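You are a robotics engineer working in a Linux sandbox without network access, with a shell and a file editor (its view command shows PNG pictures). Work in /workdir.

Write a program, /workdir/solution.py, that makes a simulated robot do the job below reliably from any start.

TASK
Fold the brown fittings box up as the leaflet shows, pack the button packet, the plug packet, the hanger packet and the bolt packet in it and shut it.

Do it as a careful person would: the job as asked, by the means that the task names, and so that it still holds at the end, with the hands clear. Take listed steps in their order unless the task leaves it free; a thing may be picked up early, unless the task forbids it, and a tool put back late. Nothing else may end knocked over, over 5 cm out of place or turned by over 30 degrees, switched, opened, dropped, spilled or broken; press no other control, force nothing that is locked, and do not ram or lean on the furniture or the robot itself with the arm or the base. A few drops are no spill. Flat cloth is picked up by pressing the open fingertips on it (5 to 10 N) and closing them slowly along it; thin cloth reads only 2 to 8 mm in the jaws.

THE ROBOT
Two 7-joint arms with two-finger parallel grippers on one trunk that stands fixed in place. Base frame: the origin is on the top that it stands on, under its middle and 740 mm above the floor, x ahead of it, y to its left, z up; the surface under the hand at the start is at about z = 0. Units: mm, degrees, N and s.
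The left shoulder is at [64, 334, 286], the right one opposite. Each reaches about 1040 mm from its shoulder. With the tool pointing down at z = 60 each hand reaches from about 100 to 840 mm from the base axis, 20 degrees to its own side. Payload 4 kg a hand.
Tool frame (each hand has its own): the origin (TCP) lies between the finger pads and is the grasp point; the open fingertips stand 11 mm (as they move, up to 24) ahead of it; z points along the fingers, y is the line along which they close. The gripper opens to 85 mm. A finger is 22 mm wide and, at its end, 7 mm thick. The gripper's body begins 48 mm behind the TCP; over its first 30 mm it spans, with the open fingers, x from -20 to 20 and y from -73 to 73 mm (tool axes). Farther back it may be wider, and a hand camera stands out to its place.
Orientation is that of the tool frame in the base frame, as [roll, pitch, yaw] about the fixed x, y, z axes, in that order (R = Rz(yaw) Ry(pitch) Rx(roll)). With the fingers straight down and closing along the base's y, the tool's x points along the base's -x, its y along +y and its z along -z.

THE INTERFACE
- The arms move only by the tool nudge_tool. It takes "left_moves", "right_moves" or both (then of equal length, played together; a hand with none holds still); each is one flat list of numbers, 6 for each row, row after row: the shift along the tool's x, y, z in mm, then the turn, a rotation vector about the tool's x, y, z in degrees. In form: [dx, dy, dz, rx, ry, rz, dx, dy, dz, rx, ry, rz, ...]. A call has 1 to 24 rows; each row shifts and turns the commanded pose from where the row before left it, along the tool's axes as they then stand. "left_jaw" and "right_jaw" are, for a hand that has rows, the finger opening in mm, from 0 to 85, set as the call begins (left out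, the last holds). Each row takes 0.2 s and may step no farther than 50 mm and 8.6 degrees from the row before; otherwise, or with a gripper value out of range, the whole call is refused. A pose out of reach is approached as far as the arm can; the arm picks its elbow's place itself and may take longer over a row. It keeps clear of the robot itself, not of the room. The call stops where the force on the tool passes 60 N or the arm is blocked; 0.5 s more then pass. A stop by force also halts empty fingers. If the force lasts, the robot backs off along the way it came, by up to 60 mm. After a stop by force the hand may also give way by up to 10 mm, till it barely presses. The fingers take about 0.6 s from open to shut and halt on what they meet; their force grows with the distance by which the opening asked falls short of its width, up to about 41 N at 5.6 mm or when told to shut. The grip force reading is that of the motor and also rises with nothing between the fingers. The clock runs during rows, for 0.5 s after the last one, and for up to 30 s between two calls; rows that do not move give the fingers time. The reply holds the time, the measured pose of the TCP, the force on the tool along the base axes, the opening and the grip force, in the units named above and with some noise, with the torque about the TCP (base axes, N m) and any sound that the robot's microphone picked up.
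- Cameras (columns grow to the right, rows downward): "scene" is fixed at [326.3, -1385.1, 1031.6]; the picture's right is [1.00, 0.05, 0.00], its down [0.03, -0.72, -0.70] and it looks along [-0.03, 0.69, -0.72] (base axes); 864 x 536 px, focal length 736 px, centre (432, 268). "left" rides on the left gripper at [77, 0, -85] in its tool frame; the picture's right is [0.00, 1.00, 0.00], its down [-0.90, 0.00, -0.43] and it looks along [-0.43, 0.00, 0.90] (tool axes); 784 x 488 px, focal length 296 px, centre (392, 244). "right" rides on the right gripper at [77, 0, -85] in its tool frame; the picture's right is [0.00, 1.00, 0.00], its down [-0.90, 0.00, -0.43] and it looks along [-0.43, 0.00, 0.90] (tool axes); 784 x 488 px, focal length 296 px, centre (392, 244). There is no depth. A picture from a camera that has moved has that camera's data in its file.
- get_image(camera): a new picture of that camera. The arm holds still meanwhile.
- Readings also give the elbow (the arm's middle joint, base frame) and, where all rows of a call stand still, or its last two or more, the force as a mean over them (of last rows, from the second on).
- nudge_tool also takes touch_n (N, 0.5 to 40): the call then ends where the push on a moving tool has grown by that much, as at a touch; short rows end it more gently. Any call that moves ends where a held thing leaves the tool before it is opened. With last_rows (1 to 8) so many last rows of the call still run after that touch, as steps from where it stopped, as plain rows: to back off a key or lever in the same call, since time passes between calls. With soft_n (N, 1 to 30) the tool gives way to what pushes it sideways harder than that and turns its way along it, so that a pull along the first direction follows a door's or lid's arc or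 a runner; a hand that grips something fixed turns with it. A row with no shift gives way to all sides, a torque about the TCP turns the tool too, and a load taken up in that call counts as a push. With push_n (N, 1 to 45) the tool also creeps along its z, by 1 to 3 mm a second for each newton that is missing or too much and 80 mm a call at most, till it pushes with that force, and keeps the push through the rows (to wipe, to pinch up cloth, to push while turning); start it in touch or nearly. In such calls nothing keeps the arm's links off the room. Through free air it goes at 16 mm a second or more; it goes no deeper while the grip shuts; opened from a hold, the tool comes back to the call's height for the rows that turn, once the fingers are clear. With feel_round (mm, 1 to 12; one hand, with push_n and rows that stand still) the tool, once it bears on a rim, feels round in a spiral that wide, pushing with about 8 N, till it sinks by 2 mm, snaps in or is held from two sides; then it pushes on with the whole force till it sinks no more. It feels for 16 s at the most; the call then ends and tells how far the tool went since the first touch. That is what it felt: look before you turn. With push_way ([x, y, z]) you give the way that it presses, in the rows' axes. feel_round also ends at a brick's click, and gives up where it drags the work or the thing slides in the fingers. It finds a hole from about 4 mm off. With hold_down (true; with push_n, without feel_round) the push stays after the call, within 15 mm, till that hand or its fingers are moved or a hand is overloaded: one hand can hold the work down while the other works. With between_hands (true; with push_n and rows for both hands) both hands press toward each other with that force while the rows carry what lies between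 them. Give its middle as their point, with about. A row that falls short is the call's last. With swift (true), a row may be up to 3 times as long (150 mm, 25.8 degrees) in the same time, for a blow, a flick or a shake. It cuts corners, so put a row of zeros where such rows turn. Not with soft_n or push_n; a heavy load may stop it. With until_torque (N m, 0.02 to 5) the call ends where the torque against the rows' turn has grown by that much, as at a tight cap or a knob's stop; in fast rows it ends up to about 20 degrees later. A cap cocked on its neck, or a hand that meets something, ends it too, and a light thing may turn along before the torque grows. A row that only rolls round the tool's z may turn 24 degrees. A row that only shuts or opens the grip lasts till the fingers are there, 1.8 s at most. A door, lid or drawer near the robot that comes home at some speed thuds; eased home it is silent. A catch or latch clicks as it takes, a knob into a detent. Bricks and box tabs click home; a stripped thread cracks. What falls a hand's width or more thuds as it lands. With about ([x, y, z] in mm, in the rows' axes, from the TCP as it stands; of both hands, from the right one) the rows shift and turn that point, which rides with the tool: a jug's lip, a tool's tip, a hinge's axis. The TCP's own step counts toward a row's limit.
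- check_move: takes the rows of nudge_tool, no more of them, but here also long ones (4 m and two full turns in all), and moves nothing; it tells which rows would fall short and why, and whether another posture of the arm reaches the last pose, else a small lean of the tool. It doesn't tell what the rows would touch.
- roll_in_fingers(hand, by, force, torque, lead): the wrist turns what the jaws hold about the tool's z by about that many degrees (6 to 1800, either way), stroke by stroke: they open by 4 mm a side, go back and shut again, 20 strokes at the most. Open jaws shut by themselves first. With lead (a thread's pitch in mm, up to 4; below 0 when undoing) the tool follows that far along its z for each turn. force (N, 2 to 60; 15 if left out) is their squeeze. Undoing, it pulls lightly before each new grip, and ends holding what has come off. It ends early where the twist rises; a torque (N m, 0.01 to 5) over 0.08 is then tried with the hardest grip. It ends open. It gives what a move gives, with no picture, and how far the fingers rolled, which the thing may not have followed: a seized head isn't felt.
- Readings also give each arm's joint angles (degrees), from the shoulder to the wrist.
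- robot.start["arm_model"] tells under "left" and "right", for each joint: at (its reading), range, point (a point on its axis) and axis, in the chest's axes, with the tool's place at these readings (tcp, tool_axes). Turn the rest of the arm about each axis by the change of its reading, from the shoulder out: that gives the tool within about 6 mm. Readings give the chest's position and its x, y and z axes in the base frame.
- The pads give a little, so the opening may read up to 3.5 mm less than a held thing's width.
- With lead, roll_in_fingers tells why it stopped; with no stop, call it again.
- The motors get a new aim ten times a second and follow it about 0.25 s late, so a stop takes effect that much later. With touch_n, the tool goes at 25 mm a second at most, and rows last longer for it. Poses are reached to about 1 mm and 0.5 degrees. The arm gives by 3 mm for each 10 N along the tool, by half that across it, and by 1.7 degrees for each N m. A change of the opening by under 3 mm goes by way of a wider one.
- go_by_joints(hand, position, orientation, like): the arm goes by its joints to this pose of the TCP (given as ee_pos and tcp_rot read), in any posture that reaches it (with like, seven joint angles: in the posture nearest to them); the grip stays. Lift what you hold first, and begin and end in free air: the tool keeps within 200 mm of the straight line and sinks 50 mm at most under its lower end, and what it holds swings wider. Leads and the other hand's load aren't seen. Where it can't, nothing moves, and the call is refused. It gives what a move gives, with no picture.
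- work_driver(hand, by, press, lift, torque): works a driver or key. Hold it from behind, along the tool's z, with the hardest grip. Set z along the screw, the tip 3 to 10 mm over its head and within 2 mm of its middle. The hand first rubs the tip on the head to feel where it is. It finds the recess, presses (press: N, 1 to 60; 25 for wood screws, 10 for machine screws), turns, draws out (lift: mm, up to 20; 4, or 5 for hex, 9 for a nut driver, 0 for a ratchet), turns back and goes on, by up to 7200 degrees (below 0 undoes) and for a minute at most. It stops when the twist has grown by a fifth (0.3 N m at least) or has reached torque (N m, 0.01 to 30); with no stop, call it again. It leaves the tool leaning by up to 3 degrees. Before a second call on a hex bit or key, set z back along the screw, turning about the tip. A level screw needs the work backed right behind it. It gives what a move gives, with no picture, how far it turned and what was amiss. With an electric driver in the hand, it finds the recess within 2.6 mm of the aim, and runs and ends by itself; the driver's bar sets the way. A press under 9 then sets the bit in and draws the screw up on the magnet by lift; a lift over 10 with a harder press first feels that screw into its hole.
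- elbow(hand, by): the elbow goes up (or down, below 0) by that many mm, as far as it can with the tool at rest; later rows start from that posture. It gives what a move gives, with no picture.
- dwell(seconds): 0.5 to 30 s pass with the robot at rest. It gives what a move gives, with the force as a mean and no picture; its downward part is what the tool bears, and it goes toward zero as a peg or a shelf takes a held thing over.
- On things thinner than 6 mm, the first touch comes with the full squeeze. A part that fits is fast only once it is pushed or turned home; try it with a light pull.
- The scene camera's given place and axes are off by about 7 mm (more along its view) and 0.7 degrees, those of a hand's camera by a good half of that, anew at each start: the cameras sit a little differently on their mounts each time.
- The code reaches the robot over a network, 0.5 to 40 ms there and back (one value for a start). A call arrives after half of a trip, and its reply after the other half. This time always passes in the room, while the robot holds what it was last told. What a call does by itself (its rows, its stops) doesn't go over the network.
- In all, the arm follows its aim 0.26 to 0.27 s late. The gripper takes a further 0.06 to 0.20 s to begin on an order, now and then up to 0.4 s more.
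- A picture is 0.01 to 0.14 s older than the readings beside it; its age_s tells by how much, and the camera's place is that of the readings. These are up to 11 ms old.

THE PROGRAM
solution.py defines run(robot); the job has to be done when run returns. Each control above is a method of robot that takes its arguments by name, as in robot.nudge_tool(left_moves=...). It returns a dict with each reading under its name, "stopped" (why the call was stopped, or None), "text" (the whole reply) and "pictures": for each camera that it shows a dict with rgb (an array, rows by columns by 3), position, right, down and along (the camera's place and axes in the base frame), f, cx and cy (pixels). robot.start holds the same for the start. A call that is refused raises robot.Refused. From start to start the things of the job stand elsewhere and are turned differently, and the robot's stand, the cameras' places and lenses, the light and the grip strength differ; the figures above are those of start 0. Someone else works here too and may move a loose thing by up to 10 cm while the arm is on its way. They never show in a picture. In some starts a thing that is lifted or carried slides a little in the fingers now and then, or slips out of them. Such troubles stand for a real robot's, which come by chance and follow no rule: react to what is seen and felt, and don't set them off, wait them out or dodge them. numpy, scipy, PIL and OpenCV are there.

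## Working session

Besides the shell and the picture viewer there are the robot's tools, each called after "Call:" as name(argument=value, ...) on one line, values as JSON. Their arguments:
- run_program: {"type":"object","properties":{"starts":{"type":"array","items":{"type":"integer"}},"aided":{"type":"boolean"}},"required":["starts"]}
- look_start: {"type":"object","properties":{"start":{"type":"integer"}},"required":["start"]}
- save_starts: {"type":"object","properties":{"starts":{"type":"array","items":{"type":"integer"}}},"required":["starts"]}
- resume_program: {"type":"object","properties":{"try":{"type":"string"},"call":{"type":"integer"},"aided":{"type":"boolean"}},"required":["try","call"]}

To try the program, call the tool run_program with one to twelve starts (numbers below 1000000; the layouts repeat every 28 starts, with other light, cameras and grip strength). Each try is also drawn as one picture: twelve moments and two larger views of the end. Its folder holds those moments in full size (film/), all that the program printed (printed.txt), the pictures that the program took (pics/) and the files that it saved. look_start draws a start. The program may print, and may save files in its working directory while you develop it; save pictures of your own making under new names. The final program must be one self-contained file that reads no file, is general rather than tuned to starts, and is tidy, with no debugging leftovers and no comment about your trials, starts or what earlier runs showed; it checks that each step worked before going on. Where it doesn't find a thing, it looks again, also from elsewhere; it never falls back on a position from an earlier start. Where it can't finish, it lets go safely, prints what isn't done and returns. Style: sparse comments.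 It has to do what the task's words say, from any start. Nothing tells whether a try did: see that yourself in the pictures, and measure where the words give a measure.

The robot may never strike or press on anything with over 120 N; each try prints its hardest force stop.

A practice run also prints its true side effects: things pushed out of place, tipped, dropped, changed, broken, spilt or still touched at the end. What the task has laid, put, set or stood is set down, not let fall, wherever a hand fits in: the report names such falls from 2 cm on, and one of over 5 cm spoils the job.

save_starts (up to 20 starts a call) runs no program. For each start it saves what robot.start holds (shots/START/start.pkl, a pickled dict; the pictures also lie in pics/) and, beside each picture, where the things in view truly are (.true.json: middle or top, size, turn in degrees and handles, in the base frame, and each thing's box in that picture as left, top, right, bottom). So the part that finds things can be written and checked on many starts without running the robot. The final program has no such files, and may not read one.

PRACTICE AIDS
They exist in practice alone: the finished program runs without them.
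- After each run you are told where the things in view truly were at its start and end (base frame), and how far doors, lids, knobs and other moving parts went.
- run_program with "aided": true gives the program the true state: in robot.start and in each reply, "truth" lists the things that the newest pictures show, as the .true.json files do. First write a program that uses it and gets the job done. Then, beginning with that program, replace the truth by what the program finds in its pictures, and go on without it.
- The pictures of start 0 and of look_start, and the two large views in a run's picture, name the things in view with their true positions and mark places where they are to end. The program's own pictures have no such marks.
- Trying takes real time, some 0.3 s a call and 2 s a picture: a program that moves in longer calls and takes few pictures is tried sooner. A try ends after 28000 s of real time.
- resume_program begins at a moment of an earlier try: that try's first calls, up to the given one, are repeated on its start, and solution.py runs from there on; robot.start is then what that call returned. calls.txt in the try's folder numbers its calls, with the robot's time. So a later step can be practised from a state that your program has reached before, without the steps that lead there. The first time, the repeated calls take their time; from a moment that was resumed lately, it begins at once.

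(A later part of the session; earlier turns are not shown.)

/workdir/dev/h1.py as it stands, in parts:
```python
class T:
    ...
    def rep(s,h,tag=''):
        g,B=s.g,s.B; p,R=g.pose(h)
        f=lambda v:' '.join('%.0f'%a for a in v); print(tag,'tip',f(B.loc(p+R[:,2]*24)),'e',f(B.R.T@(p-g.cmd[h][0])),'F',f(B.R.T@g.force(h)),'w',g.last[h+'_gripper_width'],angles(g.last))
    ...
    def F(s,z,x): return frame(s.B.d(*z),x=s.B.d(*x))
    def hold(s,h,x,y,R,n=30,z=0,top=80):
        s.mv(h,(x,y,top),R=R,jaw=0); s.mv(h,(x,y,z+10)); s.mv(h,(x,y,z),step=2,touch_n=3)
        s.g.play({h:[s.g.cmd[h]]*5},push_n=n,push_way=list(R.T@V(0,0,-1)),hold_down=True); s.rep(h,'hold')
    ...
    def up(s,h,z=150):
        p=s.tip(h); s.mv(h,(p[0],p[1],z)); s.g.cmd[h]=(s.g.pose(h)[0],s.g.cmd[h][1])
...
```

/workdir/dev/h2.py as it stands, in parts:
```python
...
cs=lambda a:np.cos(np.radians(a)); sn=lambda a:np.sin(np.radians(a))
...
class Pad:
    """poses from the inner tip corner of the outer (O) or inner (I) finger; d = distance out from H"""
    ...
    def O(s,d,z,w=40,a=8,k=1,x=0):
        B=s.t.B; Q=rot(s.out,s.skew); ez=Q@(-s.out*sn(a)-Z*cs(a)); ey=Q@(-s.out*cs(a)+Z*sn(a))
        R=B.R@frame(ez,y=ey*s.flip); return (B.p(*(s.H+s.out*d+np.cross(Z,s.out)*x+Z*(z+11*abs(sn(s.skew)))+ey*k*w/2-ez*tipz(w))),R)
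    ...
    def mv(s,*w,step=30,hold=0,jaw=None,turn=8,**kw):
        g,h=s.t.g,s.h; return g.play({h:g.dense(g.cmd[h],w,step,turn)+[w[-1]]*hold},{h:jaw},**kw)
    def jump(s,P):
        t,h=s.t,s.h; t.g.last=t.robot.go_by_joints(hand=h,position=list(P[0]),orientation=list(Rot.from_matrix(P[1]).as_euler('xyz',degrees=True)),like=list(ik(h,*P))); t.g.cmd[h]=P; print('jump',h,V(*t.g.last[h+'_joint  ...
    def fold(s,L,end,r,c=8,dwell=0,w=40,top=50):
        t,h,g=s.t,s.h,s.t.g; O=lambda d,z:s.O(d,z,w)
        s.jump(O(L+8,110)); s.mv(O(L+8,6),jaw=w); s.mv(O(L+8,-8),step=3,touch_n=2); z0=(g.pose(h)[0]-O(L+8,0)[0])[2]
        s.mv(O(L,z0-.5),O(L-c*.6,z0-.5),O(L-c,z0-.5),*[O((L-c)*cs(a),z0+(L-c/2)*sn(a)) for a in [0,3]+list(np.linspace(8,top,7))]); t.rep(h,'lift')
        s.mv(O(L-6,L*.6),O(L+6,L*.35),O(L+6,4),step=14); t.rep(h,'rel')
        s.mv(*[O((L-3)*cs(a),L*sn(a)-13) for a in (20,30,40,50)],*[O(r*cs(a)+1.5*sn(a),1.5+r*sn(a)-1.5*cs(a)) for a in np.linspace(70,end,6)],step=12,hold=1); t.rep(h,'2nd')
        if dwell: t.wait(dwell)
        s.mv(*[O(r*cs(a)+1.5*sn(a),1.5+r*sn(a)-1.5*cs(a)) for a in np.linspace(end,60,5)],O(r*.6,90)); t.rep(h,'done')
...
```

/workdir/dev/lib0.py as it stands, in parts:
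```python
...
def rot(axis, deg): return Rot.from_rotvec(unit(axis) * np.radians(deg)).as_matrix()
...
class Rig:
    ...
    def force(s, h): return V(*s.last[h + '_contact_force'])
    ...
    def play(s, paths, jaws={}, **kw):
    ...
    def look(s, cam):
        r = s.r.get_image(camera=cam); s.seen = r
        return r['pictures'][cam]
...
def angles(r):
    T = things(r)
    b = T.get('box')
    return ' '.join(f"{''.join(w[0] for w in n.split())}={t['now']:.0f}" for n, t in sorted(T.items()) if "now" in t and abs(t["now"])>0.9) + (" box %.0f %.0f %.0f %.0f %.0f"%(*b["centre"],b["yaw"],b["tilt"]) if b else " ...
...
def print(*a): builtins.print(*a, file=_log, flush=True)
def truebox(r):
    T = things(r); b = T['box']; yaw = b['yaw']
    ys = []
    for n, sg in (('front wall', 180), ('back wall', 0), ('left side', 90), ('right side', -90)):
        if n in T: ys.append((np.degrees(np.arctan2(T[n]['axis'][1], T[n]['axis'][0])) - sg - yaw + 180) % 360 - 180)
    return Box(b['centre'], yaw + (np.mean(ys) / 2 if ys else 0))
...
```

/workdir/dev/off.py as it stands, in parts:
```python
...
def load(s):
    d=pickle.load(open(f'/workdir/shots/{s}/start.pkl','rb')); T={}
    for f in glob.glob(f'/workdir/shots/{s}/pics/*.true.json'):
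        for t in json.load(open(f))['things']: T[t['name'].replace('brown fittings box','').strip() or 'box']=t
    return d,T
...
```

```bash
cd /workdir && cat dev/h2.py dev/t1.py; cat last film crop
```

```text
def tipz(w): return 11+np.sqrt(57.5**2-(w/2-5.7)**2)-44
cs=lambda a:np.cos(np.radians(a)); sn=lambda a:np.sin(np.radians(a))
Z=V(0,0,1)
class Pad:
    """poses from the inner tip corner of the outer (O) or inner (I) finger; d = distance out from H"""
    def __init__(s,t,h,H,out,skew=0,flip=None,cam=None):
        s.t,s.h,s.H,s.out,s.skew=t,h,V(*H),V(*out),skew
        q=[]
        for s.flip in (1,-1): q.append(abs(ik(h,*s.O(50,0))[6]))
        s.flip=flip or (1 if q[0]<q[1] else -1)
        if cam is not None and s.O(50,0)[1][:,0]@t.B.d(*cam)<0: s.flip*=-1
    def O(s,d,z,w=40,a=8,k=1,x=0):
        B=s.t.B; Q=rot(s.out,s.skew); ez=Q@(-s.out*sn(a)-Z*cs(a)); ey=Q@(-s.out*cs(a)+Z*sn(a))
        R=B.R@frame(ez,y=ey*s.flip); return (B.p(*(s.H+s.out*d+np.cross(Z,s.out)*x+Z*(z+11*abs(sn(s.skew)))+ey*k*w/2-ez*tipz(w))),R)
    def I(s,d,z,w=50,a=8): return s.O(d,z,w,a,-1)
    def mv(s,*w,step=30,hold=0,jaw=None,turn=8,**kw):
        g,h=s.t.g,s.h; return g.play({h:g.dense(g.cmd[h],w,step,turn)+[w[-1]]*hold},{h:jaw},**kw)
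    def jump(s,P):
        t,h=s.t,s.h; t.g.last=t.robot.go_by_joints(hand=h,position=list(P[0]),orientation=list(Rot.from_matrix(P[1]).as_euler('xyz',degrees=True)),like=list(ik(h,*P))); t.g.cmd[h]=P; print('jump',h,V(*t.g.last[h+'_joint angles']))
    def fold(s,L,end,r,c=8,dwell=0,w=40,top=50):
        t,h,g=s.t,s.h,s.t.g; O=lambda d,z:s.O(d,z,w)
        s.jump(O(L+8,110)); s.mv(O(L+8,6),jaw=w); s.mv(O(L+8,-8),step=3,touch_n=2); z0=(g.pose(h)[0]-O(L+8,0)[0])[2]
        s.mv(O(L,z0-.5),O(L-c*.6,z0-.5),O(L-c,z0-.5),*[O((L-c)*cs(a),z0+(L-c/2)*sn(a)) for a in [0,3]+list(np.linspace(8,top,7))]); t.rep(h,'lift')
        s.mv(O(L-6,L*.6),O(L+6,L*.35),O(L+6,4),step=14); t.rep(h,'rel')
        s.mv(*[O((L-3)*cs(a),L*sn(a)-13) for a in (20,30,40,50)],*[O(r*cs(a)+1.5*sn(a),1.5+r*sn(a)-1.5*cs(a)) for a in np.linspace(70,end,6)],step=12,hold=1); t.rep(h,'2nd')
        if dwell: t.wait(dwell)
        s.mv(*[O(r*cs(a)+1.5*sn(a),1.5+r*sn(a)-1.5*cs(a)) for a in np.linspace(end,60,5)],O(r*.6,90)); t.rep(h,'done')
def ear(s,h,sx,sy,end=112,lean=18,dirn=20,dwell=0,k=.2):
    d=V(sx*cs(dirn),sy*sn(dirn),0)
    R=min((s.F(-d*np.tan(np.radians(lean))-Z,d*f) for f in (1,-1)),key=lambda R:abs(ik(h,s.B.p(sx*80,sy*100,30),R)[6])); Rb=s.B.R.T@R
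    def pt(b):
        r=np.interp(b,[0,90],[47,38]); z=np.interp(b,[20,60,110],[12,20,36])
        d=V(-sx*sn(b),sy*cs(b),0); n=V(sx*cs(b),sy*sn(b),0)
        return V(sx*(86.5+z*k),sy*78.2,z)+d*r+n*(1.5+11*abs(n@Rb[:,0])+7*abs(n@Rb[:,1]))
    s.jump(h,pt(-22)+V(0,0,100),R)
    s.mv(h,pt(-22)-Rb[:,2]*60,pt(-22),*[pt(b) for b in np.linspace(-10,end,12)],jaw=0,hold=1); s.rep(h,'ear')
    if dwell: s.wait(dwell)
    s.mv(h,*[pt(b)+Z*z for b,z in zip(np.linspace(end,end*.5,4),(0,4,14,26))],pt(end*.5)+Z*60); s.rep(h,'rel')
    if k==0: return
    s.mv(h,(sx*125,sy*60,80),(sx*125,sy*55,35),(sx*97,sy*55,35),hold=1); s.rep(h,'push'); s.mv(h,(sx*120,sy*55,38),(sx*120,sy*55,100)); s.rep(h,'rel')
def front(t,h,pre=115):
    g=t.g; p=Pad(t,h,(0,0,0),(0,-1,0)); mv=p.mv
    O=lambda y,z,w=50,a=8:p.O(-y,z,w,a); I=lambda y,z,w=50,a=8:p.I(-y,z,w,a)
    p.jump(O(-200,110))
    mv(O(-200,6),jaw=50); mv(O(-200,-8),step=3,touch_n=2); z0=(g.pose(h)[0]-O(-200,0)[0])[2]
    mv(O(-192,z0-.5),O(-187,z0-.5),O(-184,z0-.5),*[O(-135-49*cs(a),z0+53*sn(a)) for a in (0,3,8,14,20,26,32,38,44,50,56)]); t.rep(h,'lift')
    mv(O(-185,35),O(-200,20),O(-200,5),*[O(-135-54*cs(a),57*sn(a)-14) for a in (20,30,40,50)],*[O(-137-42*cs(a),5+42*sn(a)) for a in np.linspace(70,pre,4)],step=14,hold=2); t.rep(h,'2nd')
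    mv(O(-141,45),O(-145,22,a=0),step=12)
    mv(O(-139,22,3,0),jaw=0,step=8,hold=2); t.rep(h,'pinch'); print(g.last['left_gripper_width'])
    arc=lambda aa:[O(-139+55*(1-cs(a)),20+52*sn(a),3,0) for a in aa]
    mv(*arc((10,20,32,44,56,68,78,88)),hold=8); t.rep(h,'raised')
    mv(*arc((75,62))); g.play({h:[g.cmd[h]]*2},{h:50})
    mv(I(-90,118,a=10),I(-140,118,a=15),I(-140,90,a=15)); t.rep(h,'free')
    return p
def front2(t,h):
    g=t.g; p=Pad(t,h,(0,0,0),(0,-1,0)); mv=p.mv
    O=lambda y,z,w=50,a=8:p.O(-y,z,w,a); I=lambda y,z,w=50,a=8:p.I(-y,z,w,a)
    for y,z in ((-95,92),(-62,88),(-50,80),(-50,72),(-50,65),(-50,58),(-48,52),(-46,45)):
        mv(I(y,z,44,a=15),step=8,jaw=44); t.rep(h,y)
    if g.force(h)[2]>15: g.look(h); return
    for w,z,a in ((44,22,10),(44,16,0),(35,12,0),(26,10,0),(18,10,0),(12,10,0),(0,10,0)):
        mv(O(-85,z,max(w,10),a),jaw=w,step=4,hold=2); t.rep(h,w); print(g.last['left_gripper_width'])
        if g.force(h)[2]>25: g.look(h); return
    mv(O(-85,10,10,0),jaw=40,hold=3); mv(O(-85,90,10,0)); t.rep(h,'free')
    g.look('scene'); g.look(h)
def front3(t,h,yo=-83.7):
    g=t.g; p=Pad(t,h,(0,0,0),(0,-1,0)); mv=p.mv
    O=lambda y,z,w=50,a=8:p.O(-y,z,w,a)
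    g.play({h:[g.cmd[h]]},{h:55}); mv(O(-200,60,55,30),O(-195,42,55,38)); t.rep(h,'start')
    for y in (-140,-115,-100,-90,yo):
        mv(O(y,42,55,38),step=12); t.rep(h,y)
    for w,z,a in ((48,42,30),(44,42,20),(44,42,10),(40,40,3),(34,33,3),(26,27,3),(18,22,2),(12,20,0),(0,20,0)):
        mv(O(yo,z,max(w,9),a),jaw=w,step=4,turn=3,hold=1) and mv(O(yo,z,max(w,9),a),step=4,turn=3,hold=1); t.rep(h,(w,z,a))
        if g.force(h)[2]>25: g.look(h); return
    g.look(h)
    mv(O(yo-8,20,25,0),jaw=25,hold=4); t.rep(h,'open'); mv(O(yo-8,100,25,0)); t.rep(h,'up')
    g.look('scene'); g.look(h)
def pinch_side(t,h,sx,y=30,ang=90,skew=0):
    g=t.g; p=Pad(t,h,(sx*86.5,y,0),(sx,0,0),skew=skew,cam=(0,1,0))
    t.up(h,120); g.play({h:[g.cmd[h]]},{h:44})
    p.jump(p.O(28,110,44,0)); p.mv(p.O(28,30,44,0),jaw=44); p.mv(p.O(10,30,20,0),jaw=20,step=5); p.mv(p.O(1.5,30,3,0),jaw=0,hold=4); t.rep(h,'pinch side')
def front4(t,h,yo=-83.7):
    g=t.g; p=Pad(t,h,(0,0,0),(0,-1,0)); mv=p.mv
    O=lambda y,z,w=50,a=8:p.O(-y,z,w,a)
    def go(*w,**k):
        for i in range(3):
            if not mv(*w,**k): break
    mv(O(-185,45,22,35),jaw=22,hold=3); t.rep(h,'start')
    mv(O(-130,52,22,35),O(-100,56,22,35),O(yo,56,22,35),step=12); t.rep(h,'in')
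    for w,z,a in ((22,54,25),(22,52,15),(22,49,6),(22,45,0),(22,40,0),(22,34,0),(18,28,0),(14,22,0),(10.5,18,0),(7,18,0),(0,18,0)):
        go(O(yo,z,max(w,10),a),jaw=w,step=3,turn=3,hold=2); t.rep(h,(w,z,a))
        if g.force(h)[2]>35: g.look(h); return
    mv(O(yo-8,20,25,0),jaw=25,hold=4); t.rep(h,'open'); mv(O(yo-8,100,25,0)); t.rep(h,'up')
    g.look('scene'); g.look(h)
def front5(t,h,c=4):
    g=t.g; p=Pad(t,h,(0,0,0),(0,-1,0)); mv=p.mv
    O=lambda y,z,w=60,a=8:p.O(-y,z,w,a)
    g.play({h:[g.cmd[h]]},{h:60})
    p.jump(O(-202,110))
    mv(O(-202,6)); mv(O(-202,-8),step=3,touch_n=2); z0=(g.pose(h)[0]-O(-200,0)[0])[2]
    mv(O(-185,z0),step=1,touch_n=2); L=-(t.B.loc(g.pose(h)[0])-t.B.loc(O(-81.7,0)[0]))[1]; t.rep(h,('edge',z0,L))
    for aa in ((0,3,6),(10,14),(18,22),(26,30),(35,40),(45,50)):
        mv(*[O(-81.7-(L-c)*cs(a),z0+(L-c)*sn(a)-a*.15) for a in aa]); t.rep(h,aa)
    for y,z in ((-135,72),(-115,76),(-95,80),(-83,80)):
        mv(O(y,z),step=10); t.rep(h,(y,z))
    for a in (20,40,55,70,85,100,112):
        r=26+a*.04
        mv(O(-81.7+r*sn(a)-1.5*cs(a),54.5+r*cs(a)+1.5*sn(a)),step=4); t.rep(h,a)
    t.wait(4)
    mv(O(-65,75),O(-90,85),O(-130,90),O(-190,90)); t.rep(h,'rel')

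def edgelift(t,h,sx=1,c=7,y=-170,top=55,R=None):
    g=t.g
    R=min((t.F((-sx*.02,0,-1),(f,0,0)) for f in (1,-1)),key=lambda R:abs(ik(h,t.B.p(sx*80,-170,30),R)[6]))
    g.play({h:[g.cmd[h]]},{h:0}); t.jump(h,(sx*103,y,100),R); t.mv(h,(sx*103,y,8)); t.mv(h,(sx*103,y,-8),step=3,touch_n=2); z0=t.tip(h)[2]
    x0=sx*93; z0-=.4; t.mv(h,(x0,y,z0))
    r=-81.7-y
    for aa in ((0,0,4,8,13,18,24,30,37,44,50,top),):
        t.mv(h,*[(x0-sx*c,-81.7-r*cs(a),z0+r*sn(a)) for a in aa]); t.rep(h,aa)
    t.mv(h,(x0+sx*12,-81.7-r*cs(top),z0+r*sn(top)),(x0+sx*12,-200,70)); t.rep(h,'rel'); assert things(g.last)['front wall']['now']>15
def topover(t,h,end=105,r=27):
    g=t.g; p=Pad(t,h,(0,0,0),(0,-1,0)); mv=p.mv
    Q=lambda y,z,a=20:p.O(-y+6.5*cs(a),z-6.5*sn(a),0,a)
    mv(Q(-215,60),Q(-205,14),Q(-175,14)); mv(Q(-150,40),Q(-125,68),Q(-100,80),step=14); t.rep(h,'up')
    for a in (0,20,40,60,75,90,end):
        k=np.interp(a,[45,80],[0,13]); b=20
        mv(Q(-81.7+r*sn(a)-1.5*cs(a)+k*cs(b),54.5+r*cs(a)+1.5*sn(a)+k*sn(b),b),step=4); t.rep(h,a)
    t.wait(3)
    mv(Q(-60,80),Q(-90,90),Q(-130,90),Q(-190,90),step=15); t.rep(h,'rel')
def carry(t,h,d):
    g=t.g; p,R=g.cmd[h]; g.go(h,p+t.B.d(*d),step=20); g.look('scene'); t.B=truebox(g.seen); t.rep(h,'carried')
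def run(robot):
    t=T(robot); g=t.g; B=t.B; h='left'; r='right'
    for (x,y,yaw),(u,v) in zip(((348,463,152),(191,644,-29),(385,687,-126),(236,515,-16)),((-34,35),(35,35),(-33,-25),(37,-25))):
        Rs=[rot(Z,yaw+k)@frame((-.15,0,-1),y=(0,1,0)) for k in (0,180)]
        R=min(Rs,key=lambda R:R[:2,2]@V(x-60,y-330)); Rp=B.R@frame((.15,0,-1),y=(0,-1,0))
        fl=np.diag([-1,-1,1.]); R=R@fl; Rp=Rp@fl
        g.play({h:[g.cmd[h]]},{h:60}); P=B.loc(V(x,y,0))
        t.jump(h,P+Z*110,R); t.mv(h,P+Z*5); t.wait(1); f0=g.force(h); g.play({h:[g.cmd[h]]},{h:0}); t.mv(h,P+Z*110); t.wait(1); print(g.force(h)-f0,g.last['left_gripper_width'])
        t.jump(h,(u,v,110),Rp); t.mv(h,(u,v,9)); g.play({h:[g.cmd[h]]},{h:g.last['left_gripper_width']+8}); t.mv(h,(u,v,110))
    R=t.F((0,.53,-1),(0,-1,0)); g.play({h:[g.cmd[h]]},{h:0})
    t.jump(r,(0,330,150),t.F((0,0,-1),(0,1,0)))
    t.jump(h,(0,150,130),R); t.hold(h,0,185,R,40)
    g.play({r:[g.cmd[r]]},{r:40}); g.look(h)
    Pad(t,r,(81.7,245,0),(1,0,0),cam=(0,1,0)).fold(45,156,32,dwell=6)
    Pad(t,r,(-81.7,245,0),(-1,0,0),cam=(0,1,0)).fold(45,156,32,dwell=6)
    Pad(t,r,(0,287.6,0),(0,1,0)).fold(46,120,32,dwell=4)
    t.up(h,130); R=t.F((0,.3,-1),(0,-1,0)); t.mv(h,(0,-86,130),R=R); t.hold(h,0,-82,R,15,z=57,top=90)
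    g.look(r); g.look('scene'); print(angles(g.seen))
#!/bin/bash
cd /workdir/runs; d=$(ls -dt * | head -1); echo $d; cut -c1-${1:-200} $d/log.txt | grep -v '^STOP stopped in row.*as was asked'
#!/usr/bin/env python3
# film RUN x0 y0 x1 y1 idx...  -> pics/v.png
import sys,glob
from PIL import Image, ImageDraw
d=sorted(glob.glob('/workdir/runs/'+sys.argv[1]))[-1]; box=tuple(map(int,sys.argv[2:6])); fs=sorted(glob.glob(d+'/film/*.png'))
idx=list(map(int,sys.argv[6:])); w=box[2]-box[0]; h=box[3]-box[1]; n=min(3,len(idx)); k=min(2.0,1400/n/w); w=int(w*k); h=int(h*k)
W=Image.new('RGB',(w*n,h*((len(idx)+n-1)//n)))
for j,i in enumerate(idx):
    im=Image.open(fs[i]).crop(box).resize((w,h),Image.LANCZOS); ImageDraw.Draw(im).text((3,3),fs[i].split('/')[-1]); W.paste(im,(w*(j%n),h*(j//n)))
W.save('/workdir/pics/v.png')
#!/usr/bin/env python3
# crop  file:x0,y0,x1,y1 ...  -> pics/v.png (side by side, height 480)
import sys,glob
from PIL import Image
ims=[]
for a in sys.argv[1:]:
    f,_,b=a.partition(':'); im=Image.open(sorted(glob.glob('/workdir/runs/'+f))[-1]).convert('RGB')
    if b: im=im.crop(tuple(map(int,b.split(','))))
    H=440; ims.append(im.resize((im.width*H//im.height,H),Image.LANCZOS))
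rows=[[]]
for im in ims:
    if sum(i.width for i in rows[-1])+im.width>1450: rows.append([])
    rows[-1].append(im)
W=Image.new('RGB',(max(sum(i.width for i in r) for r in rows),H*len(rows)))
for j,r in enumerate(rows):
    x=0
    for im in r: W.paste(im,(x,j*H)); x+=im.width
W.save('/workdir/pics/v.png')
```

```bash
cd /workdir && ./last 220 | tail -30; ls runs | tail -8; ls runs/048*/ runs/048*/pics; ./crop '048*/pics/*scene.png' '048*/pics/*right.png'
```

```text
jump left [ 29.4  22.4  -0.  116.   -5.5  49.2 -25.5] [ 28.9  22.3  -0.5 116.2  -5.3  48.9 -25.4]
jump left [-75.4  20.4   0.  119.5 -12.2  42.9 -66.4] [-73.4  20.3   2.8 119.6 -13.6  43.2 -64.7]
[-0.3 -0.6  0.6] 41.4
jump left [ 35.6  16.5  -0.  126.   -7.1  44.6 -30.3] [ 34.2  16.4  -1.5 126.1  -6.3  44.5 -30.9]
jump left [-48.3  39.5  -0.   83.3  -0.9  65.6  -5.3] [-47.9  39.6   0.9  83.2  -1.5  65.7  -4.7]
[-0.8  0.1 -0.3] 39.9
jump left [ 20.7  19.7   0.  120.6  -4.1  47.7 -17.7] [ 20.1  19.7  -0.3 120.7  -4.1  47.6 -17.3]
jump left [-37.5  13.5  -0.  130.8  10.4  41.3  45.3] [-35.8  13.3   2.4 131.    9.5  41.   46.4]
[-0.9  0.3 -0.3] 36.1
jump left [ 25.8  13.1   0.  131.4  -5.4  43.3 -21.6] [ 22.9  13.   -2.9 131.5  -4.7  43.  -21.8]
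jump right [  37.7   10.     0.   123.6   -0.    46.4 -127.7] [  38.2   10.1    0.5  123.4    0.2   46.6 -127.7]
jump left [ 30.4  15.2  -0.  133.  -56.8  28.8 -70.3] [ 29.4  15.3  -0.9 133.  -56.4  28.7 -70.5]
hold tip -1 184 7 e 0 0 0 F 5 -8 40 w 0.2 iw=92 lbe=87 ls=90 rbe=88 rs=89 box 298 187 2 -180 0
jump right [  72.5   13.    -1.3  130.9   13.7   34.7 -174.7]
lift tip 86 246 34 e 1 1 0 F -0 -0 -1 w 39.9 lbe=87 ls=90 rbe=88 rs=89 wt=87 box 298 186 2 -179 0
rel tip 113 246 6 e 1 1 0 F 0 0 0 w 39.9 lbe=87 ls=90 rbe=88 rs=89 wt=87 box 298 186 2 -179 0
2nd tip 34 245 18 e 1 -0 0 F 0 1 -0 w 39.9 lbe=87 ls=90 rbe=88 rs=89 wt=87 box 298 186 2 -179 0
done tip 81 246 93 e 0 1 2 F -0 1 0 w 39.9 lbe=87 ls=90 rbe=88 rs=89 wt=87 box 298 186 2 -179 0
jump right [  35.3   33.7    2.2   94.5   -6.4   58.6 -119.9]
lift tip -91 247 36 e -5 2 3 F -8 3 5 w 41.6 lbe=87 llw=52 ls=90 rbe=88 rs=89 wt=87 box 299 186 2 -179 0
rel tip -112 247 5 e 1 2 -1 F -1 -0 0 w 40.2 lbe=87 llw=22 ls=90 rbe=88 rs=89 wt=87 box 299 186 2 -179 0
2nd tip -35 246 19 e -1 1 1 F -2 -1 3 w 40.8 lbe=87 llw=154 ls=90 rbe=88 rs=89 wt=87 box 299 186 2 -179 0
done tip -80 247 93 e 0 2 1 F 0 -1 0 w 39.8 lbe=87 llw=91 ls=90 rbe=88 rs=89 wt=87 box 299 186 2 -180 0
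jump right [ 30.6  12.8  -1.1 131.2 -12.   32.2 -21.8]
lift tip -0 295 34 e -0 3 0 F 1 6 3 w 41.1 lbe=87 llw=91 ls=90 lf=46 rbe=88 rs=89 wt=87 box 299 186 2 -180 0
rel tip 1 320 6 e 1 0 1 F -0 -0 -0 w 40.0 lbe=87 llw=91 ls=90 lf=19 rbe=88 rs=89 wt=87 box 299 186 2 -180 0
2nd tip -0 253 32 e -0 -0 0 F 0 3 3 w 40.4 lbe=87 llw=91 ls=90 lf=115 rbe=88 rs=89 wt=87 box 299 186 2 -180 0
done tip -1 287 90 e -1 -0 -1 F 0 -0 0 w 40.0 lbe=87 llw=91 ls=90 lf=66 rbe=88 rs=89 wt=87 box 299 186 2 -180 0
hold tip 0 -81 56 e 0 0 0 F 1 -1 17 w 0.2 fw=90 lbe=87 llw=91 ls=90 lf=66 rbe=88 rs=89 wt=87 box 299 186 2 -180 0
fw=90 iw=92 llw=91 ls=90 lf=66 rfe=90 rs=89 wt=87 box 299 186 2 -180 0
041_start27
042_start27
043_start27
044_start27
045_start27
046_start27
047_start27
048_start27
runs/048_start27/:
calls.txt
film
film.png
log.txt
pics
printed.txt
solution.py

runs/048_start27/pics:
222_right.json
222_right.png
223_scene.json
223_scene.png
281_left.json
281_left.png
315_right.json
315_right.png
316_scene.json
316_scene.png
```

View /workdir/pics/v.png

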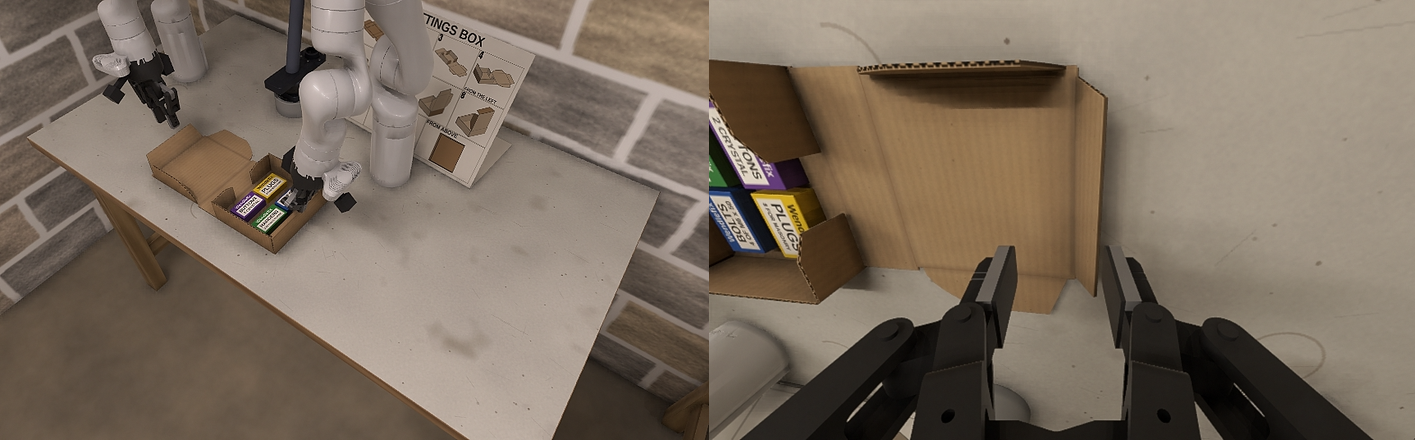

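View /workdir/start0/pics/000_scene.png

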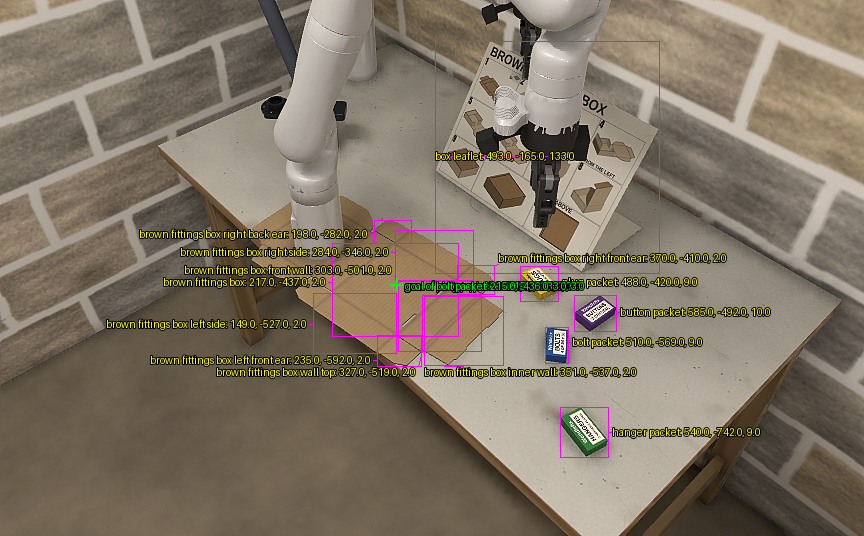

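```bash
cd /workdir && for r in 046 047; do echo == $r; cut -c1-200 runs/${r}*/log.txt | tail -22; done; cat runs/047*/printed.txt | tail -40 | cut -c1-300; sed -n '/^def run/,$p' runs/047*/solution.py
```

```text
== 046
hold tip 2 -82 55 e 0 0 0 F 0 -1 12 w 0.2 fw=90 iw=92 lbe=87 lfe=90 ls=90 lf=102 rbe=88 rlw=99 rs=89 wt=87 box 298 183 2 -179 0
jump right [  44.2   26.3   -0.4  108.2    5.5   42.2 -137.7]
pinch tip -80 225 25 e -0 -0 -2 F -0 1 1 w 2.7 fw=90 iw=92 lfe=90 llw=95 ls=90 lf=102 rs=89 wt=87 box 298 183 2 -179 0
  NOTE right hand out of reach, approached as far as the arm can : row 12 (row 12: the arm would meet the other arm; short by 11.0 mm and 2.0 degrees)
== 047
jump right [ 16.1   5.   -0.2 130.4 -29.1  43.2   5.9]
under tip 0 285 12 e 0 -1 1 F -0 1 -1 w 0.2 fw=90 iw=92 lfe=90 llw=94 ls=90 l=-3 lf=102 rlw=99 rs=89 wt=87 box 298 184 2 -179 0
20 tip 0 261 62 e 0 -1 0 F -1 1 0 w 0.2 fw=90 iw=92 lfe=90 llw=94 ls=90 l=2 lf=102 rlw=99 rs=89 wt=87 box 298 184 2 -179 0
35 tip 0 240 105 e 0 -0 0 F -1 1 0 w 0.2 fw=90 iw=92 lfe=90 llw=94 ls=90 l=5 lf=102 rlw=99 rs=89 wt=87 box 298 184 2 -179 0
50 tip -0 208 140 e -0 0 0 F 0 0 -0 w 0.2 fw=90 iw=92 lfe=90 llw=94 ls=90 l=8 lf=102 rlw=99 rs=89 wt=87 box 298 184 2 -179 0
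65 tip -2 166 166 e -2 -1 0 F -0 0 -0 w 0.2 fw=90 iw=92 lfe=90 llw=94 ls=90 l=10 lf=102 rlw=99 rs=89 wt=87 box 298 184 3 -179 1
80 tip -1 120 180 e -1 -1 -0 F -0 1 -1 w 0.2 fw=90 iw=92 lfe=90 llw=94 ls=90 l=10 lf=102 rlw=99 rs=89 wt=87 box 298 184 3 -179 1
88 tip -2 95 182 e -2 -0 -1 F 1 1 0 w 0.2 fw=90 iw=92 lfe=90 llw=94 ls=90 l=10 lf=102 rlw=99 rs=89 wt=87 box 298 184 2 -179 1
('l', 5) tip -2 78 173 e -2 -0 -0 F -0 1 1 w 0.2 fw=90 iw=92 lfe=90 llw=94 ls=90 l=9 lf=102 rlw=99 rs=89 wt=87 box 298 184 2 -179 0
('l', 15) tip -1 58 170 e -1 -0 0 F -1 1 0 w 0.2 fw=90 iw=92 lfe=90 llw=94 ls=90 l=14 lf=102 rlw=99 rs=89 wt=87 box 298 184 2 -179 0
('l', 30) tip -1 29 159 e -1 -1 0 F 0 1 1 w 0.2 fw=90 iw=92 lfe=90 llw=94 ls=90 l=28 lf=102 rlw=99 rs=89 wt=87 box 298 184 2 -179 0
('l', 45) tip -0 5 140 e -0 1 -0 F -0 1 2 w 0.2 fw=90 iw=92 lfe=90 llw=94 ls=90 l=43 lf=102 rlw=99 rs=89 wt=87 box 298 184 2 -179 0
('l', 55) tip -1 -9 125 e -1 0 0 F 0 0 2 w 0.2 bw=90 lbe=90 llw=94 ls=90 l=43 lf=102 rbe=90 rlw=99 rs=89 wt=87 box 298 213 2 -179 0
('l', 65) tip 0 -19 108 e 0 -0 1 F -1 1 2 w 0.2 bw=90 iw=92 lbe=90 llw=94 l=53 lf=102 rbe=90 rlw=99 rs=89 wt=87 box 298 218 2 -179 0
('l', 70) tip -0 -23 97 e -0 0 -0 F -0 1 1 w 0.2 bw=90 iw=92 lbe=90 llw=94 l=60 lf=102 rbe=90 rlw=99 rs=89 wt=87 box 299 219 2 -179 0
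('l', 75) tip -0 -25 88 e -0 1 1 F -0 -0 1 w 0.2 bw=90 iw=92 llw=94 ls=90 l=66 lf=102 rbe=90 rlw=99 rs=89 wt=87 box 299 220 2 -179 0
('l', 80) tip 0 -28 77 e 0 1 -0 F 0 0 1 w 0.2 bw=90 fw=90 iw=92 llw=94 ls=90 l=74 lf=102 rlw=99 rs=89 wt=87 box 299 220 2 -179 0
('l', 85) tip 0 -28 65 e 0 2 -1 F 0 0 0 w 0.2 bw=90 iw=92 llw=94 ls=90 l=82 lf=102 rbe=90 rlw=99 rs=89 wt=87 box 299 220 2 -179 0
('l', 88) tip -0 -29 59 e -0 1 -1 F 1 -1 1 w 0.2 bw=90 fw=90 iw=92 llw=94 ls=90 l=87 lf=102 rlw=99 rs=89 wt=87 box 299 220 2 -179 0
('l', 91) tip -0 -30 54 e -0 1 -0 F -0 -1 3 w 0.2 bw=90 fw=90 iw=92 llw=94 ls=90 l=91 lf=102 rlw=99 rs=89 wt=87 box 299 220 2 -179 0
free tip -2 -29 160 e 0 0 0 F -0 0 1 w 0.2 bw=75 fw=90 iw=92 lfe=90 llw=94 l=56 lf=102 rlw=99 rs=89 wt=87 box 299 221 2 -179 0
free tip -1 -29 160 e 0 -0 -0 F -1 1 -0 w 0.2 bw=75 fw=90 iw=92 lfe=90 llw=94 l=56 lf=102 rlw=99 rs=89 wt=87 box 299 222 2 -179 0
def run(robot):
    t=T(robot); g=t.g; B=t.B; h='left'; r='right'
    g.play({r:[g.cmd[r]]},{r:30}); t.rep(r,'rel'); t.up(r,190)
    q=Pad(t,r,(0,0,0),(0,1,0)); g.play({r:[g.cmd[r]]},{r:0})
    Q=lambda y,z,a=20:q.O(y+6.5*cs(a),z-6.5*sn(a),0,a)
    q.jump(Q(320,170)); q.mv(Q(310,14,30),Q(280,14,30)); t.rep(r,'under')
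    for a in (20,35,50,65,80,88):
        q.mv(Q(81.5+185*cs(a)+1.5,1.5+185*sn(a),30)); t.rep(r,a)
        assert np.linalg.norm(g.force(r))<15
    g.look('scene')
    for a in (5,15,30,45,55,65,70,75,80,85,88,91):
        if a==55: t.mv(h,(0,-90,80),(0,-200,150))
        q.mv(Q(81.5-120*sn(a)+1.5,56+120*cs(a),max(0,30-a/2))); t.rep(r,('l',a))
        if np.linalg.norm(g.force(r))>25: break
    g.look(r); t.wait(8)
    t.up(r,160); t.rep(r,'free'); g.look('scene'); t.wait(5); t.rep(r,'free')
    g.look(r); g.look(h)
```

```bash
cd /workdir && python3 -c "
import json,glob
f=glob.glob('shots/27/pics/*scene*.true.json')[0]
d=json.load(open(f))
T=d['things'] if isinstance(d,dict) else d
for t in T: print(json.dumps(t)[:420])
if isinstance(d,dict): print({k:v for k,v in d.items() if k!='things'})
"
```

```text
{"name": "brown fittings box", "centre": [234.0, 205.0, 2.0], "size": [173.0, 163.0, 3.0], "yaw": -170.0, "tilt": 0, "foot_top_z": [0.0, 3.0], "box": [299, 193, 426, 288]}
{"name": "button packet", "centre": [348.0, 463.0, 10.0], "size": [66.0, 40.0, 20.0], "yaw": 152.0, "tilt": 0, "foot_top_z": [0.0, 20.0], "box": [421, 330, 471, 373]}
{"name": "brown fittings box inside", "top": [235.0, 203.0, 3.0], "size": [146.0, 126.0], "yaw": -170.0}
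{"name": "plug packet", "centre": [191.0, 644.0, 9.0], "size": [64.0, 42.0, 18.0], "yaw": -29.0, "tilt": 0, "foot_top_z": [0.0, 18.0], "box": [573, 320, 625, 361]}
{"name": "hanger packet", "centre": [385.0, 687.0, 9.0], "size": [70.0, 40.0, 18.0], "yaw": -126.0, "tilt": 0, "foot_top_z": [0.0, 18.0], "box": [541, 423, 591, 483]}
{"name": "bolt packet", "centre": [236.0, 515.0, 9.0], "size": [62.0, 36.0, 18.0], "yaw": -16.0, "tilt": 0, "foot_top_z": [0.0, 18.0], "box": [491, 299, 535, 339]}
{"name": "brown fittings box left lid wing", "centre": [372.0, 11.0, 2.0], "handles": [[390.0, 1.0, 2.0]], "moves": "turns", "axis": [0.17, -0.99, 0.0], "pivot": [351.0, 11.0, 2.0], "now": 0.0, "shut_open": [90.0, 0.0], "box": [201, 217, 272, 251]}
{"name": "brown fittings box left back ear", "centre": [364.0, 118.0, 2.0], "handles": [[357.0, 94.0, 2.0]], "moves": "turns", "axis": [-0.99, -0.17, 0.0], "pivot": [360.0, 147.0, 2.0], "now": 0.0, "shut_open": [90.0, 0.0], "box": [258, 245, 299, 276]}
{"name": "brown fittings box lid", "centre": [270.0, -3.0, 2.0], "moves": "turns", "axis": [-0.99, -0.17, 0.0], "pivot": [257.0, 72.0, 2.0], "now": 0.0, "shut_open": [90.0, 0.0], "box": [206, 163, 324, 243]}
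{"name": "brown fittings box back wall", "centre": [253.0, 98.0, 2.0], "moves": "turns", "axis": [-0.99, -0.17, 0.0], "pivot": [248.0, 125.0, 2.0], "now": -0.0, "shut_open": [90.0, 0.0], "box": [273, 184, 349, 255]}
{"name": "brown fittings box left side", "centre": [346.0, 224.0, 2.0], "moves": "turns", "axis": [0.17, -0.99, 0.0], "pivot": [320.0, 220.0, 2.0], "now": -0.0, "shut_open": [90.0, 0.0], "box": [283, 255, 379, 311]}
{"name": "brown fittings box lid flap", "centre": [287.0, -100.0, 2.0], "handles": [[289.0, -115.0, 2.0]], "moves": "turns", "axis": [-0.99, -0.17, 0.0], "pivot": [283.0, -78.0, 2.0], "now": 0.0, "shut_open": [90.0, 0.0], "box": [193, 161, 257, 214]}
{"name": "brown fittings box right lid wing", "centre": [170.0, -24.0, 2.0], "handles": [[155.0, -39.0, 2.0]], "moves": "turns", "axis": [-0.17, 0.99, 0.0], "pivot": [189.0, -17.0, 2.0], "now": 0.0, "shut_open": [90.0, 0.0], "box": [262, 153, 323, 185]}
{"name": "brown fittings box right back ear", "centre": [141.0, 80.0, 2.0], "handles": [[149.0, 58.0, 2.0]], "moves": "turns", "axis": [-0.99, -0.17, 0.0], "pivot": [136.0, 109.0, 2.0], "now": 0.0, "shut_open": [90.0, 0.0], "box": [325, 171, 364, 193]}
{"name": "brown fittings box left front ear", "centre": [328.0, 330.0, 2.0], "handles": [[313.0, 351.0, 2.0]], "moves": "turns", "axis": [0.99, 0.17, 0.0], "pivot": [333.0, 301.0, 2.0], "now": -0.0, "shut_open": [90.0, 0.0], "box": [364, 288, 410, 319]}
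{"name": "brown fittings box right side", "centre": [123.0, 186.0, 2.0], "moves": "turns", "axis": [-0.17, 0.99, 0.0], "pivot": [149.0, 190.0, 2.0], "now": -0.0, "shut_open": [90.0, 0.0], "box": [351, 177, 437, 220]}
{'time_s': 0.0}
```

```bash
cd /workdir && sed -n '/^def run/,$p' runs/046*/solution.py; cat runs/048*/calls.txt | tail -8 | cut -c1-200; cat runs/048*/printed.txt | cut -c1-300 | tail
```

```text
def run(robot):
    t=T(robot); g=t.g; B=t.B; h='left'; r='right'
    t.up(h,130); R=t.F((0,.2,-1),(0,-1,0)); t.mv(h,(0,-86,130),R=R); t.hold(h,0,-80,R,15,z=57,top=90)
    p=Pad(t,r,(-81.7,225,0),(-1,0,0),cam=(0,1,0))
    g.play({r:[g.cmd[r]]},{r:30}); p.jump(p.O(-2,110,0,-5)); p.mv(p.O(-2,26,0,-5)); g.play({r:[g.cmd[r]]},{r:0}); t.rep(r,'pinch')
    P0,R0=g.cmd[r]; H=B.p(0,81.5,1.5); ax=B.d(1,0,0)
    p.mv(*[(H+rot(ax,a)@(P0-H),rot(ax,a*.6)@R0) for a in range(5,61,5)]); t.rep(r,'lifted')
    g.play({r:[g.cmd[r]]},{r:30}); t.rep(r,'rel'); t.up(r,190)
    q=Pad(t,r,(0,0,0),(0,1,0)); g.play({r:[g.cmd[r]]},{r:0})
    Q=lambda y,z,a=20:q.O(y+6.5*cs(a),z-6.5*sn(a),0,a)
    q.jump(Q(320,170)); q.mv(Q(310,14,30),Q(280,14,30)); t.rep(r,'under')
    for a in (20,35,50,65,80,88):
        q.mv(Q(81.5+185*cs(a)+1.5,1.5+185*sn(a),30)); t.rep(r,a)
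        assert np.linalg.norm(g.force(r))<15
    g.look('scene')
    for a in (5,15,30,45,55,65,70,75,80,85,88,91):
        if a==55: t.mv(h,(0,-90,80),(0,-200,150))
        q.mv(Q(81.5-120*sn(a)+1.5,56+120*cs(a),max(0,30-a/2))); t.rep(r,('l',a))
        if np.linalg.norm(g.force(r))>25: break
    g.look(r); t.wait(8)
    t.up(r,160); t.rep(r,'free'); g.look('scene'); t.wait(5); t.rep(r,'free')
    g.look(r); g.look(h)
259 499.3 s nudge_tool
260 501.8 s nudge_tool
261 502.8 s nudge_tool
262 503.6 s nudge_tool
263 505.1 s nudge_tool
264 506.6 s nudge_tool
265 506.6 s get_image
266 506.6 s get_image
```

```bash
cd /workdir && cat > dev/t1.py <<'EOF'
def run(robot):
    t=T(robot); g=t.g; B=t.B; h='left'; r='right'
    t.up(h,130); R=t.F((0,.53,-1),(0,-1,0))
    t.jump(r,(0,330,150),t.F((0,0,-1),(0,1,0)))
    t.jump(h,(0,150,130),R); t.hold(h,0,185,R,40)
    g.look('scene'); t.B=B=truebox(g.seen); print(B.c,B.R[:,0]*100)
    Pad(t,r,(81.7,245,0),(1,0,0),cam=(0,1,0)).fold(45,156,32,c=11,dwell=6)
    t.up(h,130); R=t.F((0,.3,-1),(0,-1,0)); t.mv(h,(0,-86,130),R=R); t.hold(h,0,-82,R,15,z=57,top=90)
    g.look('scene'); print(angles(g.seen))
    p=Pad(t,r,(-81.7,225,0),(-1,0,0),cam=(0,1,0))
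    g.play({r:[g.cmd[r]]},{r:30}); p.jump(p.O(0,110,0,0)); p.mv(p.O(0,26,0,0)); g.play({r:[g.cmd[r]]},{r:0}); t.rep(r,'pinch')
    P0,R0=g.cmd[r]; H=B.p(0,81.5,1.5); ax=B.d(1,0,0)
    p.mv(*[(H+rot(ax,a)@(P0-H),rot(ax,a*.55)@R0) for a in range(5,56,5)],hold=5); t.rep(r,'lifted')
    g.play({r:[g.cmd[r]]},{r:30}); t.rep(r,'rel'); t.up(r,190)
    q=Pad(t,r,(0,0,0),(0,1,0)); g.play({r:[g.cmd[r]]},{r:0})
    Q=lambda y,z,a=20:q.O(y+6.5*cs(a),z-6.5*sn(a),0,a)
    q.jump(Q(335,170)); q.mv(Q(335,14,30),Q(280,14,30)); t.rep(r,'under')
    for a in (20,50,88):
        q.mv(*[Q(81.5+185*cs(b)+1.5,1.5+185*sn(b),30) for b in (a-20,a-10,a) if b>15]); t.rep(r,a)
        assert np.linalg.norm(g.force(r))<15
    for a in (15,30,45):
        q.mv(Q(81.5-120*sn(a)+1.5,56+120*cs(a),max(0,30-a/2))); t.rep(r,('l',a))
    g.look('scene'); print(angles(g.seen)); g.look(h)
EOF
cat dev/lib0.py dev/h1.py dev/h2.py dev/t1.py > solution.py
```

```text
(no output)
```

Call:
resume_program(try="048_start27", call=266, aided=true)

```text
start 27: the program ran to its end; ended at 583 s after 42 calls; force stops 0; side effects: fittings box roll is still touched; fittings box lid is still touched; picture: runs/049_start27/film.png
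truly, at the start (base frame, mm): brown fittings box middle [234.0, 205.0, 2.0], turned -170.0 degrees; button packet middle [348.0, 463.0, 10.0], turned 152.0 degrees; brown fittings box inside top [235.0, 203.0, 3.0], turned -170.0 degrees; plug packet middle [191.0, 644.0, 9.0], turned -29.0 degrees; hanger packet middle [385.0, 687.0, 9.0], turned -126.0 degrees; bolt packet middle [236.0, 515.0, 9.0], turned -16.0 degrees; brown fittings box left lid wing middle [372.0, 11.0, 2.0], turned to 0.0 degrees (shut 90.0, open 0.0); brown fittings box left back ear middle [364.0, 118.0, 2.0], turned to 0.0 degrees (shut 90.0, open 0.0); brown fittings box lid middle [270.0, -3.0, 2.0], turned to 0.0 degrees (shut 90.0, open 0.0); brown fittings box back wall middle [253.0, 98.0, 2.0], turned to -0.0 degrees (shut 90.0, open 0.0); brown fittings box left side middle [346.0, 224.0, 2.0], turned to -0.0 degrees (shut 90.0, open 0.0); brown fittings box lid flap middle [287.0, -100.0, 2.0], turned to 0.0 degrees (shut 90.0, open 0.0); brown fittings box right lid wing middle [170.0, -24.0, 2.0], turned to 0.0 degrees (shut 90.0, open 0.0); brown fittings box right back ear middle [141.0, 80.0, 2.0], turned to 0.0 degrees (shut 90.0, open 0.0); brown fittings box left front ear middle [328.0, 330.0, 2.0], turned to -0.0 degrees (shut 90.0, open 0.0); brown fittings box right side middle [123.0, 186.0, 2.0], turned to -0.0 degrees (shut 90.0, open 0.0)
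truly, at the end (base frame, mm): brown fittings box middle [298.0, 185.0, 2.0], turned -180.0 degrees; button packet middle [331.0, 149.0, 13.0], turned -179.0 degrees; brown fittings box inside top [298.0, 183.0, 3.0], turned -180.0 degrees; plug packet middle [261.0, 148.0, 12.0], turned -180.0 degrees; hanger packet middle [332.0, 209.0, 12.0], turned -180.0 degrees; bolt packet middle [263.0, 207.0, 12.0], turned 0.0 degrees; brown fittings box wall top middle [297.0, 263.0, 55.0], turned to 87.1 degrees (shut 90.0, open 0.0); brown fittings box front wall middle [297.0, 267.0, 28.0], turned to 90.5 degrees (shut 90.0, open 0.0); brown fittings box inner wall middle [297.0, 259.0, 29.0], turned to 92.1 degrees (shut 90.0, open 0.0); brown fittings box lid flap middle [298.0, 231.0, 158.0], turned to 65.2 degrees (shut 90.0, open 0.0); brown fittings box lid middle [298.0, 157.0, 110.0], turned to 43.4 degrees (shut 90.0, open 0.0); brown fittings box left lid wing middle [380.0, 175.0, 98.0], turned to 89.8 degrees (shut 90.0, open 0.0); brown fittings box left side middle [385.0, 186.0, 28.0], turned to 89.5 degrees (shut 90.0, open 0.0); brown fittings box right side middle [211.0, 184.0, 28.0], turned to 89.1 degrees (shut 90.0, open 0.0); brown fittings box back wall middle [299.0, 104.0, 28.0], turned to 90.5 degrees (shut 90.0, open 0.0); brown fittings box left back ear middle [356.0, 107.0, 28.0], turned to 90.0 degrees (shut 90.0, open 0.0)
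truly, parts that move: brown fittings box left lid wing turns from 90 (shut) to 0 (open) degrees: 0 at the start, 0 to 154.5 on the way, 89.8 at the end; brown fittings box left back ear turns from 90 (shut) to 0 (open) degrees: 0 at the start, 0 to 90 on the way, 90 at the end; brown fittings box lid turns from 90 (shut) to 0 (open) degrees: 0 at the start, -2.8 to 43.4 on the way, 43.4 at the end; brown fittings box back wall turns from 90 (shut) to 0 (open) degrees: -0 at the start, -0.1 to 90.5 on the way, 90.5 at the end; brown fittings box left side turns from 90 (shut) to 0 (open) degrees: -0 at the start, -0 to 89.8 on the way, 89.5 at the end; brown fittings box lid flap turns from 90 (shut) to 0 (open) degrees: 0 at the start, 0 to 115.2 on the way, 65.2 at the end; brown fittings box right lid wing turns from 90 (shut) to 0 (open) degrees: 0 at the start, 0 to 146.7 on the way, 86.1 at the end; brown fittings box right back ear turns from 90 (shut) to 0 (open) degrees: 0 at the start, 0 to 87.9 on the way, 87.7 at the end
```

```bash
cd /workdir; ./last 220
```

```text
049_start27
jump right [  37.7   10.4   -0.   123.1    0.    46.5 -127.4] [  40.1   10.2    3.1  123.3   -0.9   46.3 -126.2]
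jump left [ 30.   15.2   0.  133.  -56.8  28.9 -70.2] [ 29.8  15.2  -0.2 133.  -56.7  28.8 -70.2]
hold tip -1 184 7 e 0 0 0 F 4 -9 42 w 0.2 iw=92 lbe=87 llw=91 ls=90 lf=66 rbe=88 rs=89 box 299 186 2 -180 0
[299. 186.   0.] [-100.    -0.5    0. ]
jump right [  72.    13.3   -1.9  130.5   14.5   34.9 -175.5]
lift tip 88 246 33 e 4 1 0 F 9 2 3 w 41.6 iw=92 lbe=87 llw=91 ls=90 lf=66 rbe=88 rlw=44 rs=89 box 299 184 2 -179 0
rel tip 112 245 5 e -0 -0 -0 F 1 -0 0 w 40.0 iw=92 lbe=87 llw=91 ls=90 lf=66 rbe=88 rlw=18 rs=89 box 299 184 2 -179 0
2nd tip 32 244 20 e -1 -1 3 F 1 -1 5 w 40.0 iw=92 lbe=87 llw=91 ls=90 lf=66 rbe=88 rlw=146 rs=89 box 299 184 2 -179 0
done tip 81 245 92 e -0 -0 0 F 1 0 1 w 40.0 iw=92 lbe=87 llw=91 ls=90 lf=66 rbe=88 rlw=86 rs=89 box 299 184 2 -179 0
hold tip -2 -81 55 e 0 0 0 F 1 -1 15 w 0.2 fw=90 iw=92 lbe=87 ls=90 lf=66 rbe=88 rlw=86 rs=89 wt=87 box 299 184 2 -179 0
fw=90 iw=92 lbe=87 ls=90 lf=66 rbe=88 rlw=86 rs=89 wt=87 box 299 184 2 -179 0
jump right [  43.5   28.6    2.2  103.8   -1.5   47.6 -130.1]
pinch tip -82 228 27 e -0 3 1 F -2 2 0 w 2.7 fw=90 iw=92 lbe=87 llw=91 ls=90 lf=66 rs=89 wt=87 box 298 185 2 -179 0
lifted tip -82 140 130 e 0 4 4 F -2 6 6 w 3.2 bw=49 fw=90 iw=92 lbe=87 llw=90 ls=90 l=10 lf=66 rs=89 wt=87 box 298 185 2 -179 0
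rel tip -81 140 131 e 0 4 4 F 0 0 1 w 30.4 bw=11 fw=90 iw=92 lbe=87 llw=90 ls=90 l=-3 rbe=88 rs=89 wt=87 box 298 185 2 -180 0
jump right [ 14.1   4.    0.3 131.5 -28.9  43.7   7.6]
under tip -1 286 12 e -1 1 1 F 0 2 1 w 0.2 fw=90 iw=92 lbe=87 llw=90 ls=90 l=-2 lf=87 rlw=86 rs=89 wt=87 box 298 185 2 -180 0
20 tip -0 261 63 e -0 -1 1 F 1 2 1 w 0.2 bw=25 fw=90 iw=92 llw=90 ls=90 l=3 lf=81 rlw=86 rs=89 wt=87 box 298 185 2 -180 0
50 tip 0 207 141 e 0 -1 1 F -1 0 0 w 0.2 fw=90 iw=92 lbe=87 llw=90 ls=90 l=9 lf=66 rlw=86 rs=89 wt=87 box 298 185 2 -180 0
88 tip 1 96 182 e 1 0 -1 F 0 1 -1 w 0.2 bw=81 fw=90 iw=92 llw=90 ls=90 l=10 lf=66 rlw=86 rs=89 wt=87 box 298 185 2 -180 0
('l', 15) tip -0 58 170 e -0 -0 0 F -0 1 0 w 0.2 bw=90 fw=90 iw=92 llw=90 ls=90 l=14 lf=65 rlw=86 rs=89 wt=87 box 298 185 2 -180 0
('l', 30) tip 1 29 159 e 1 -0 0 F 0 2 -0 w 0.2 bw=90 fw=90 iw=92 llw=90 ls=90 l=29 lf=65 rlw=86 rs=89 wt=87 box 298 185 2 -180 0
('l', 45) tip 0 5 141 e 1 0 0 F 0 1 1 w 0.2 bw=90 fw=90 iw=92 llw=90 ls=90 l=43 lf=65 rlw=86 rs=89 wt=87 box 298 185 2 -180 0
bw=90 fw=90 iw=92 llw=90 ls=90 l=43 lf=65 rlw=86 rs=89 wt=87 box 298 185 2 -180 0
```

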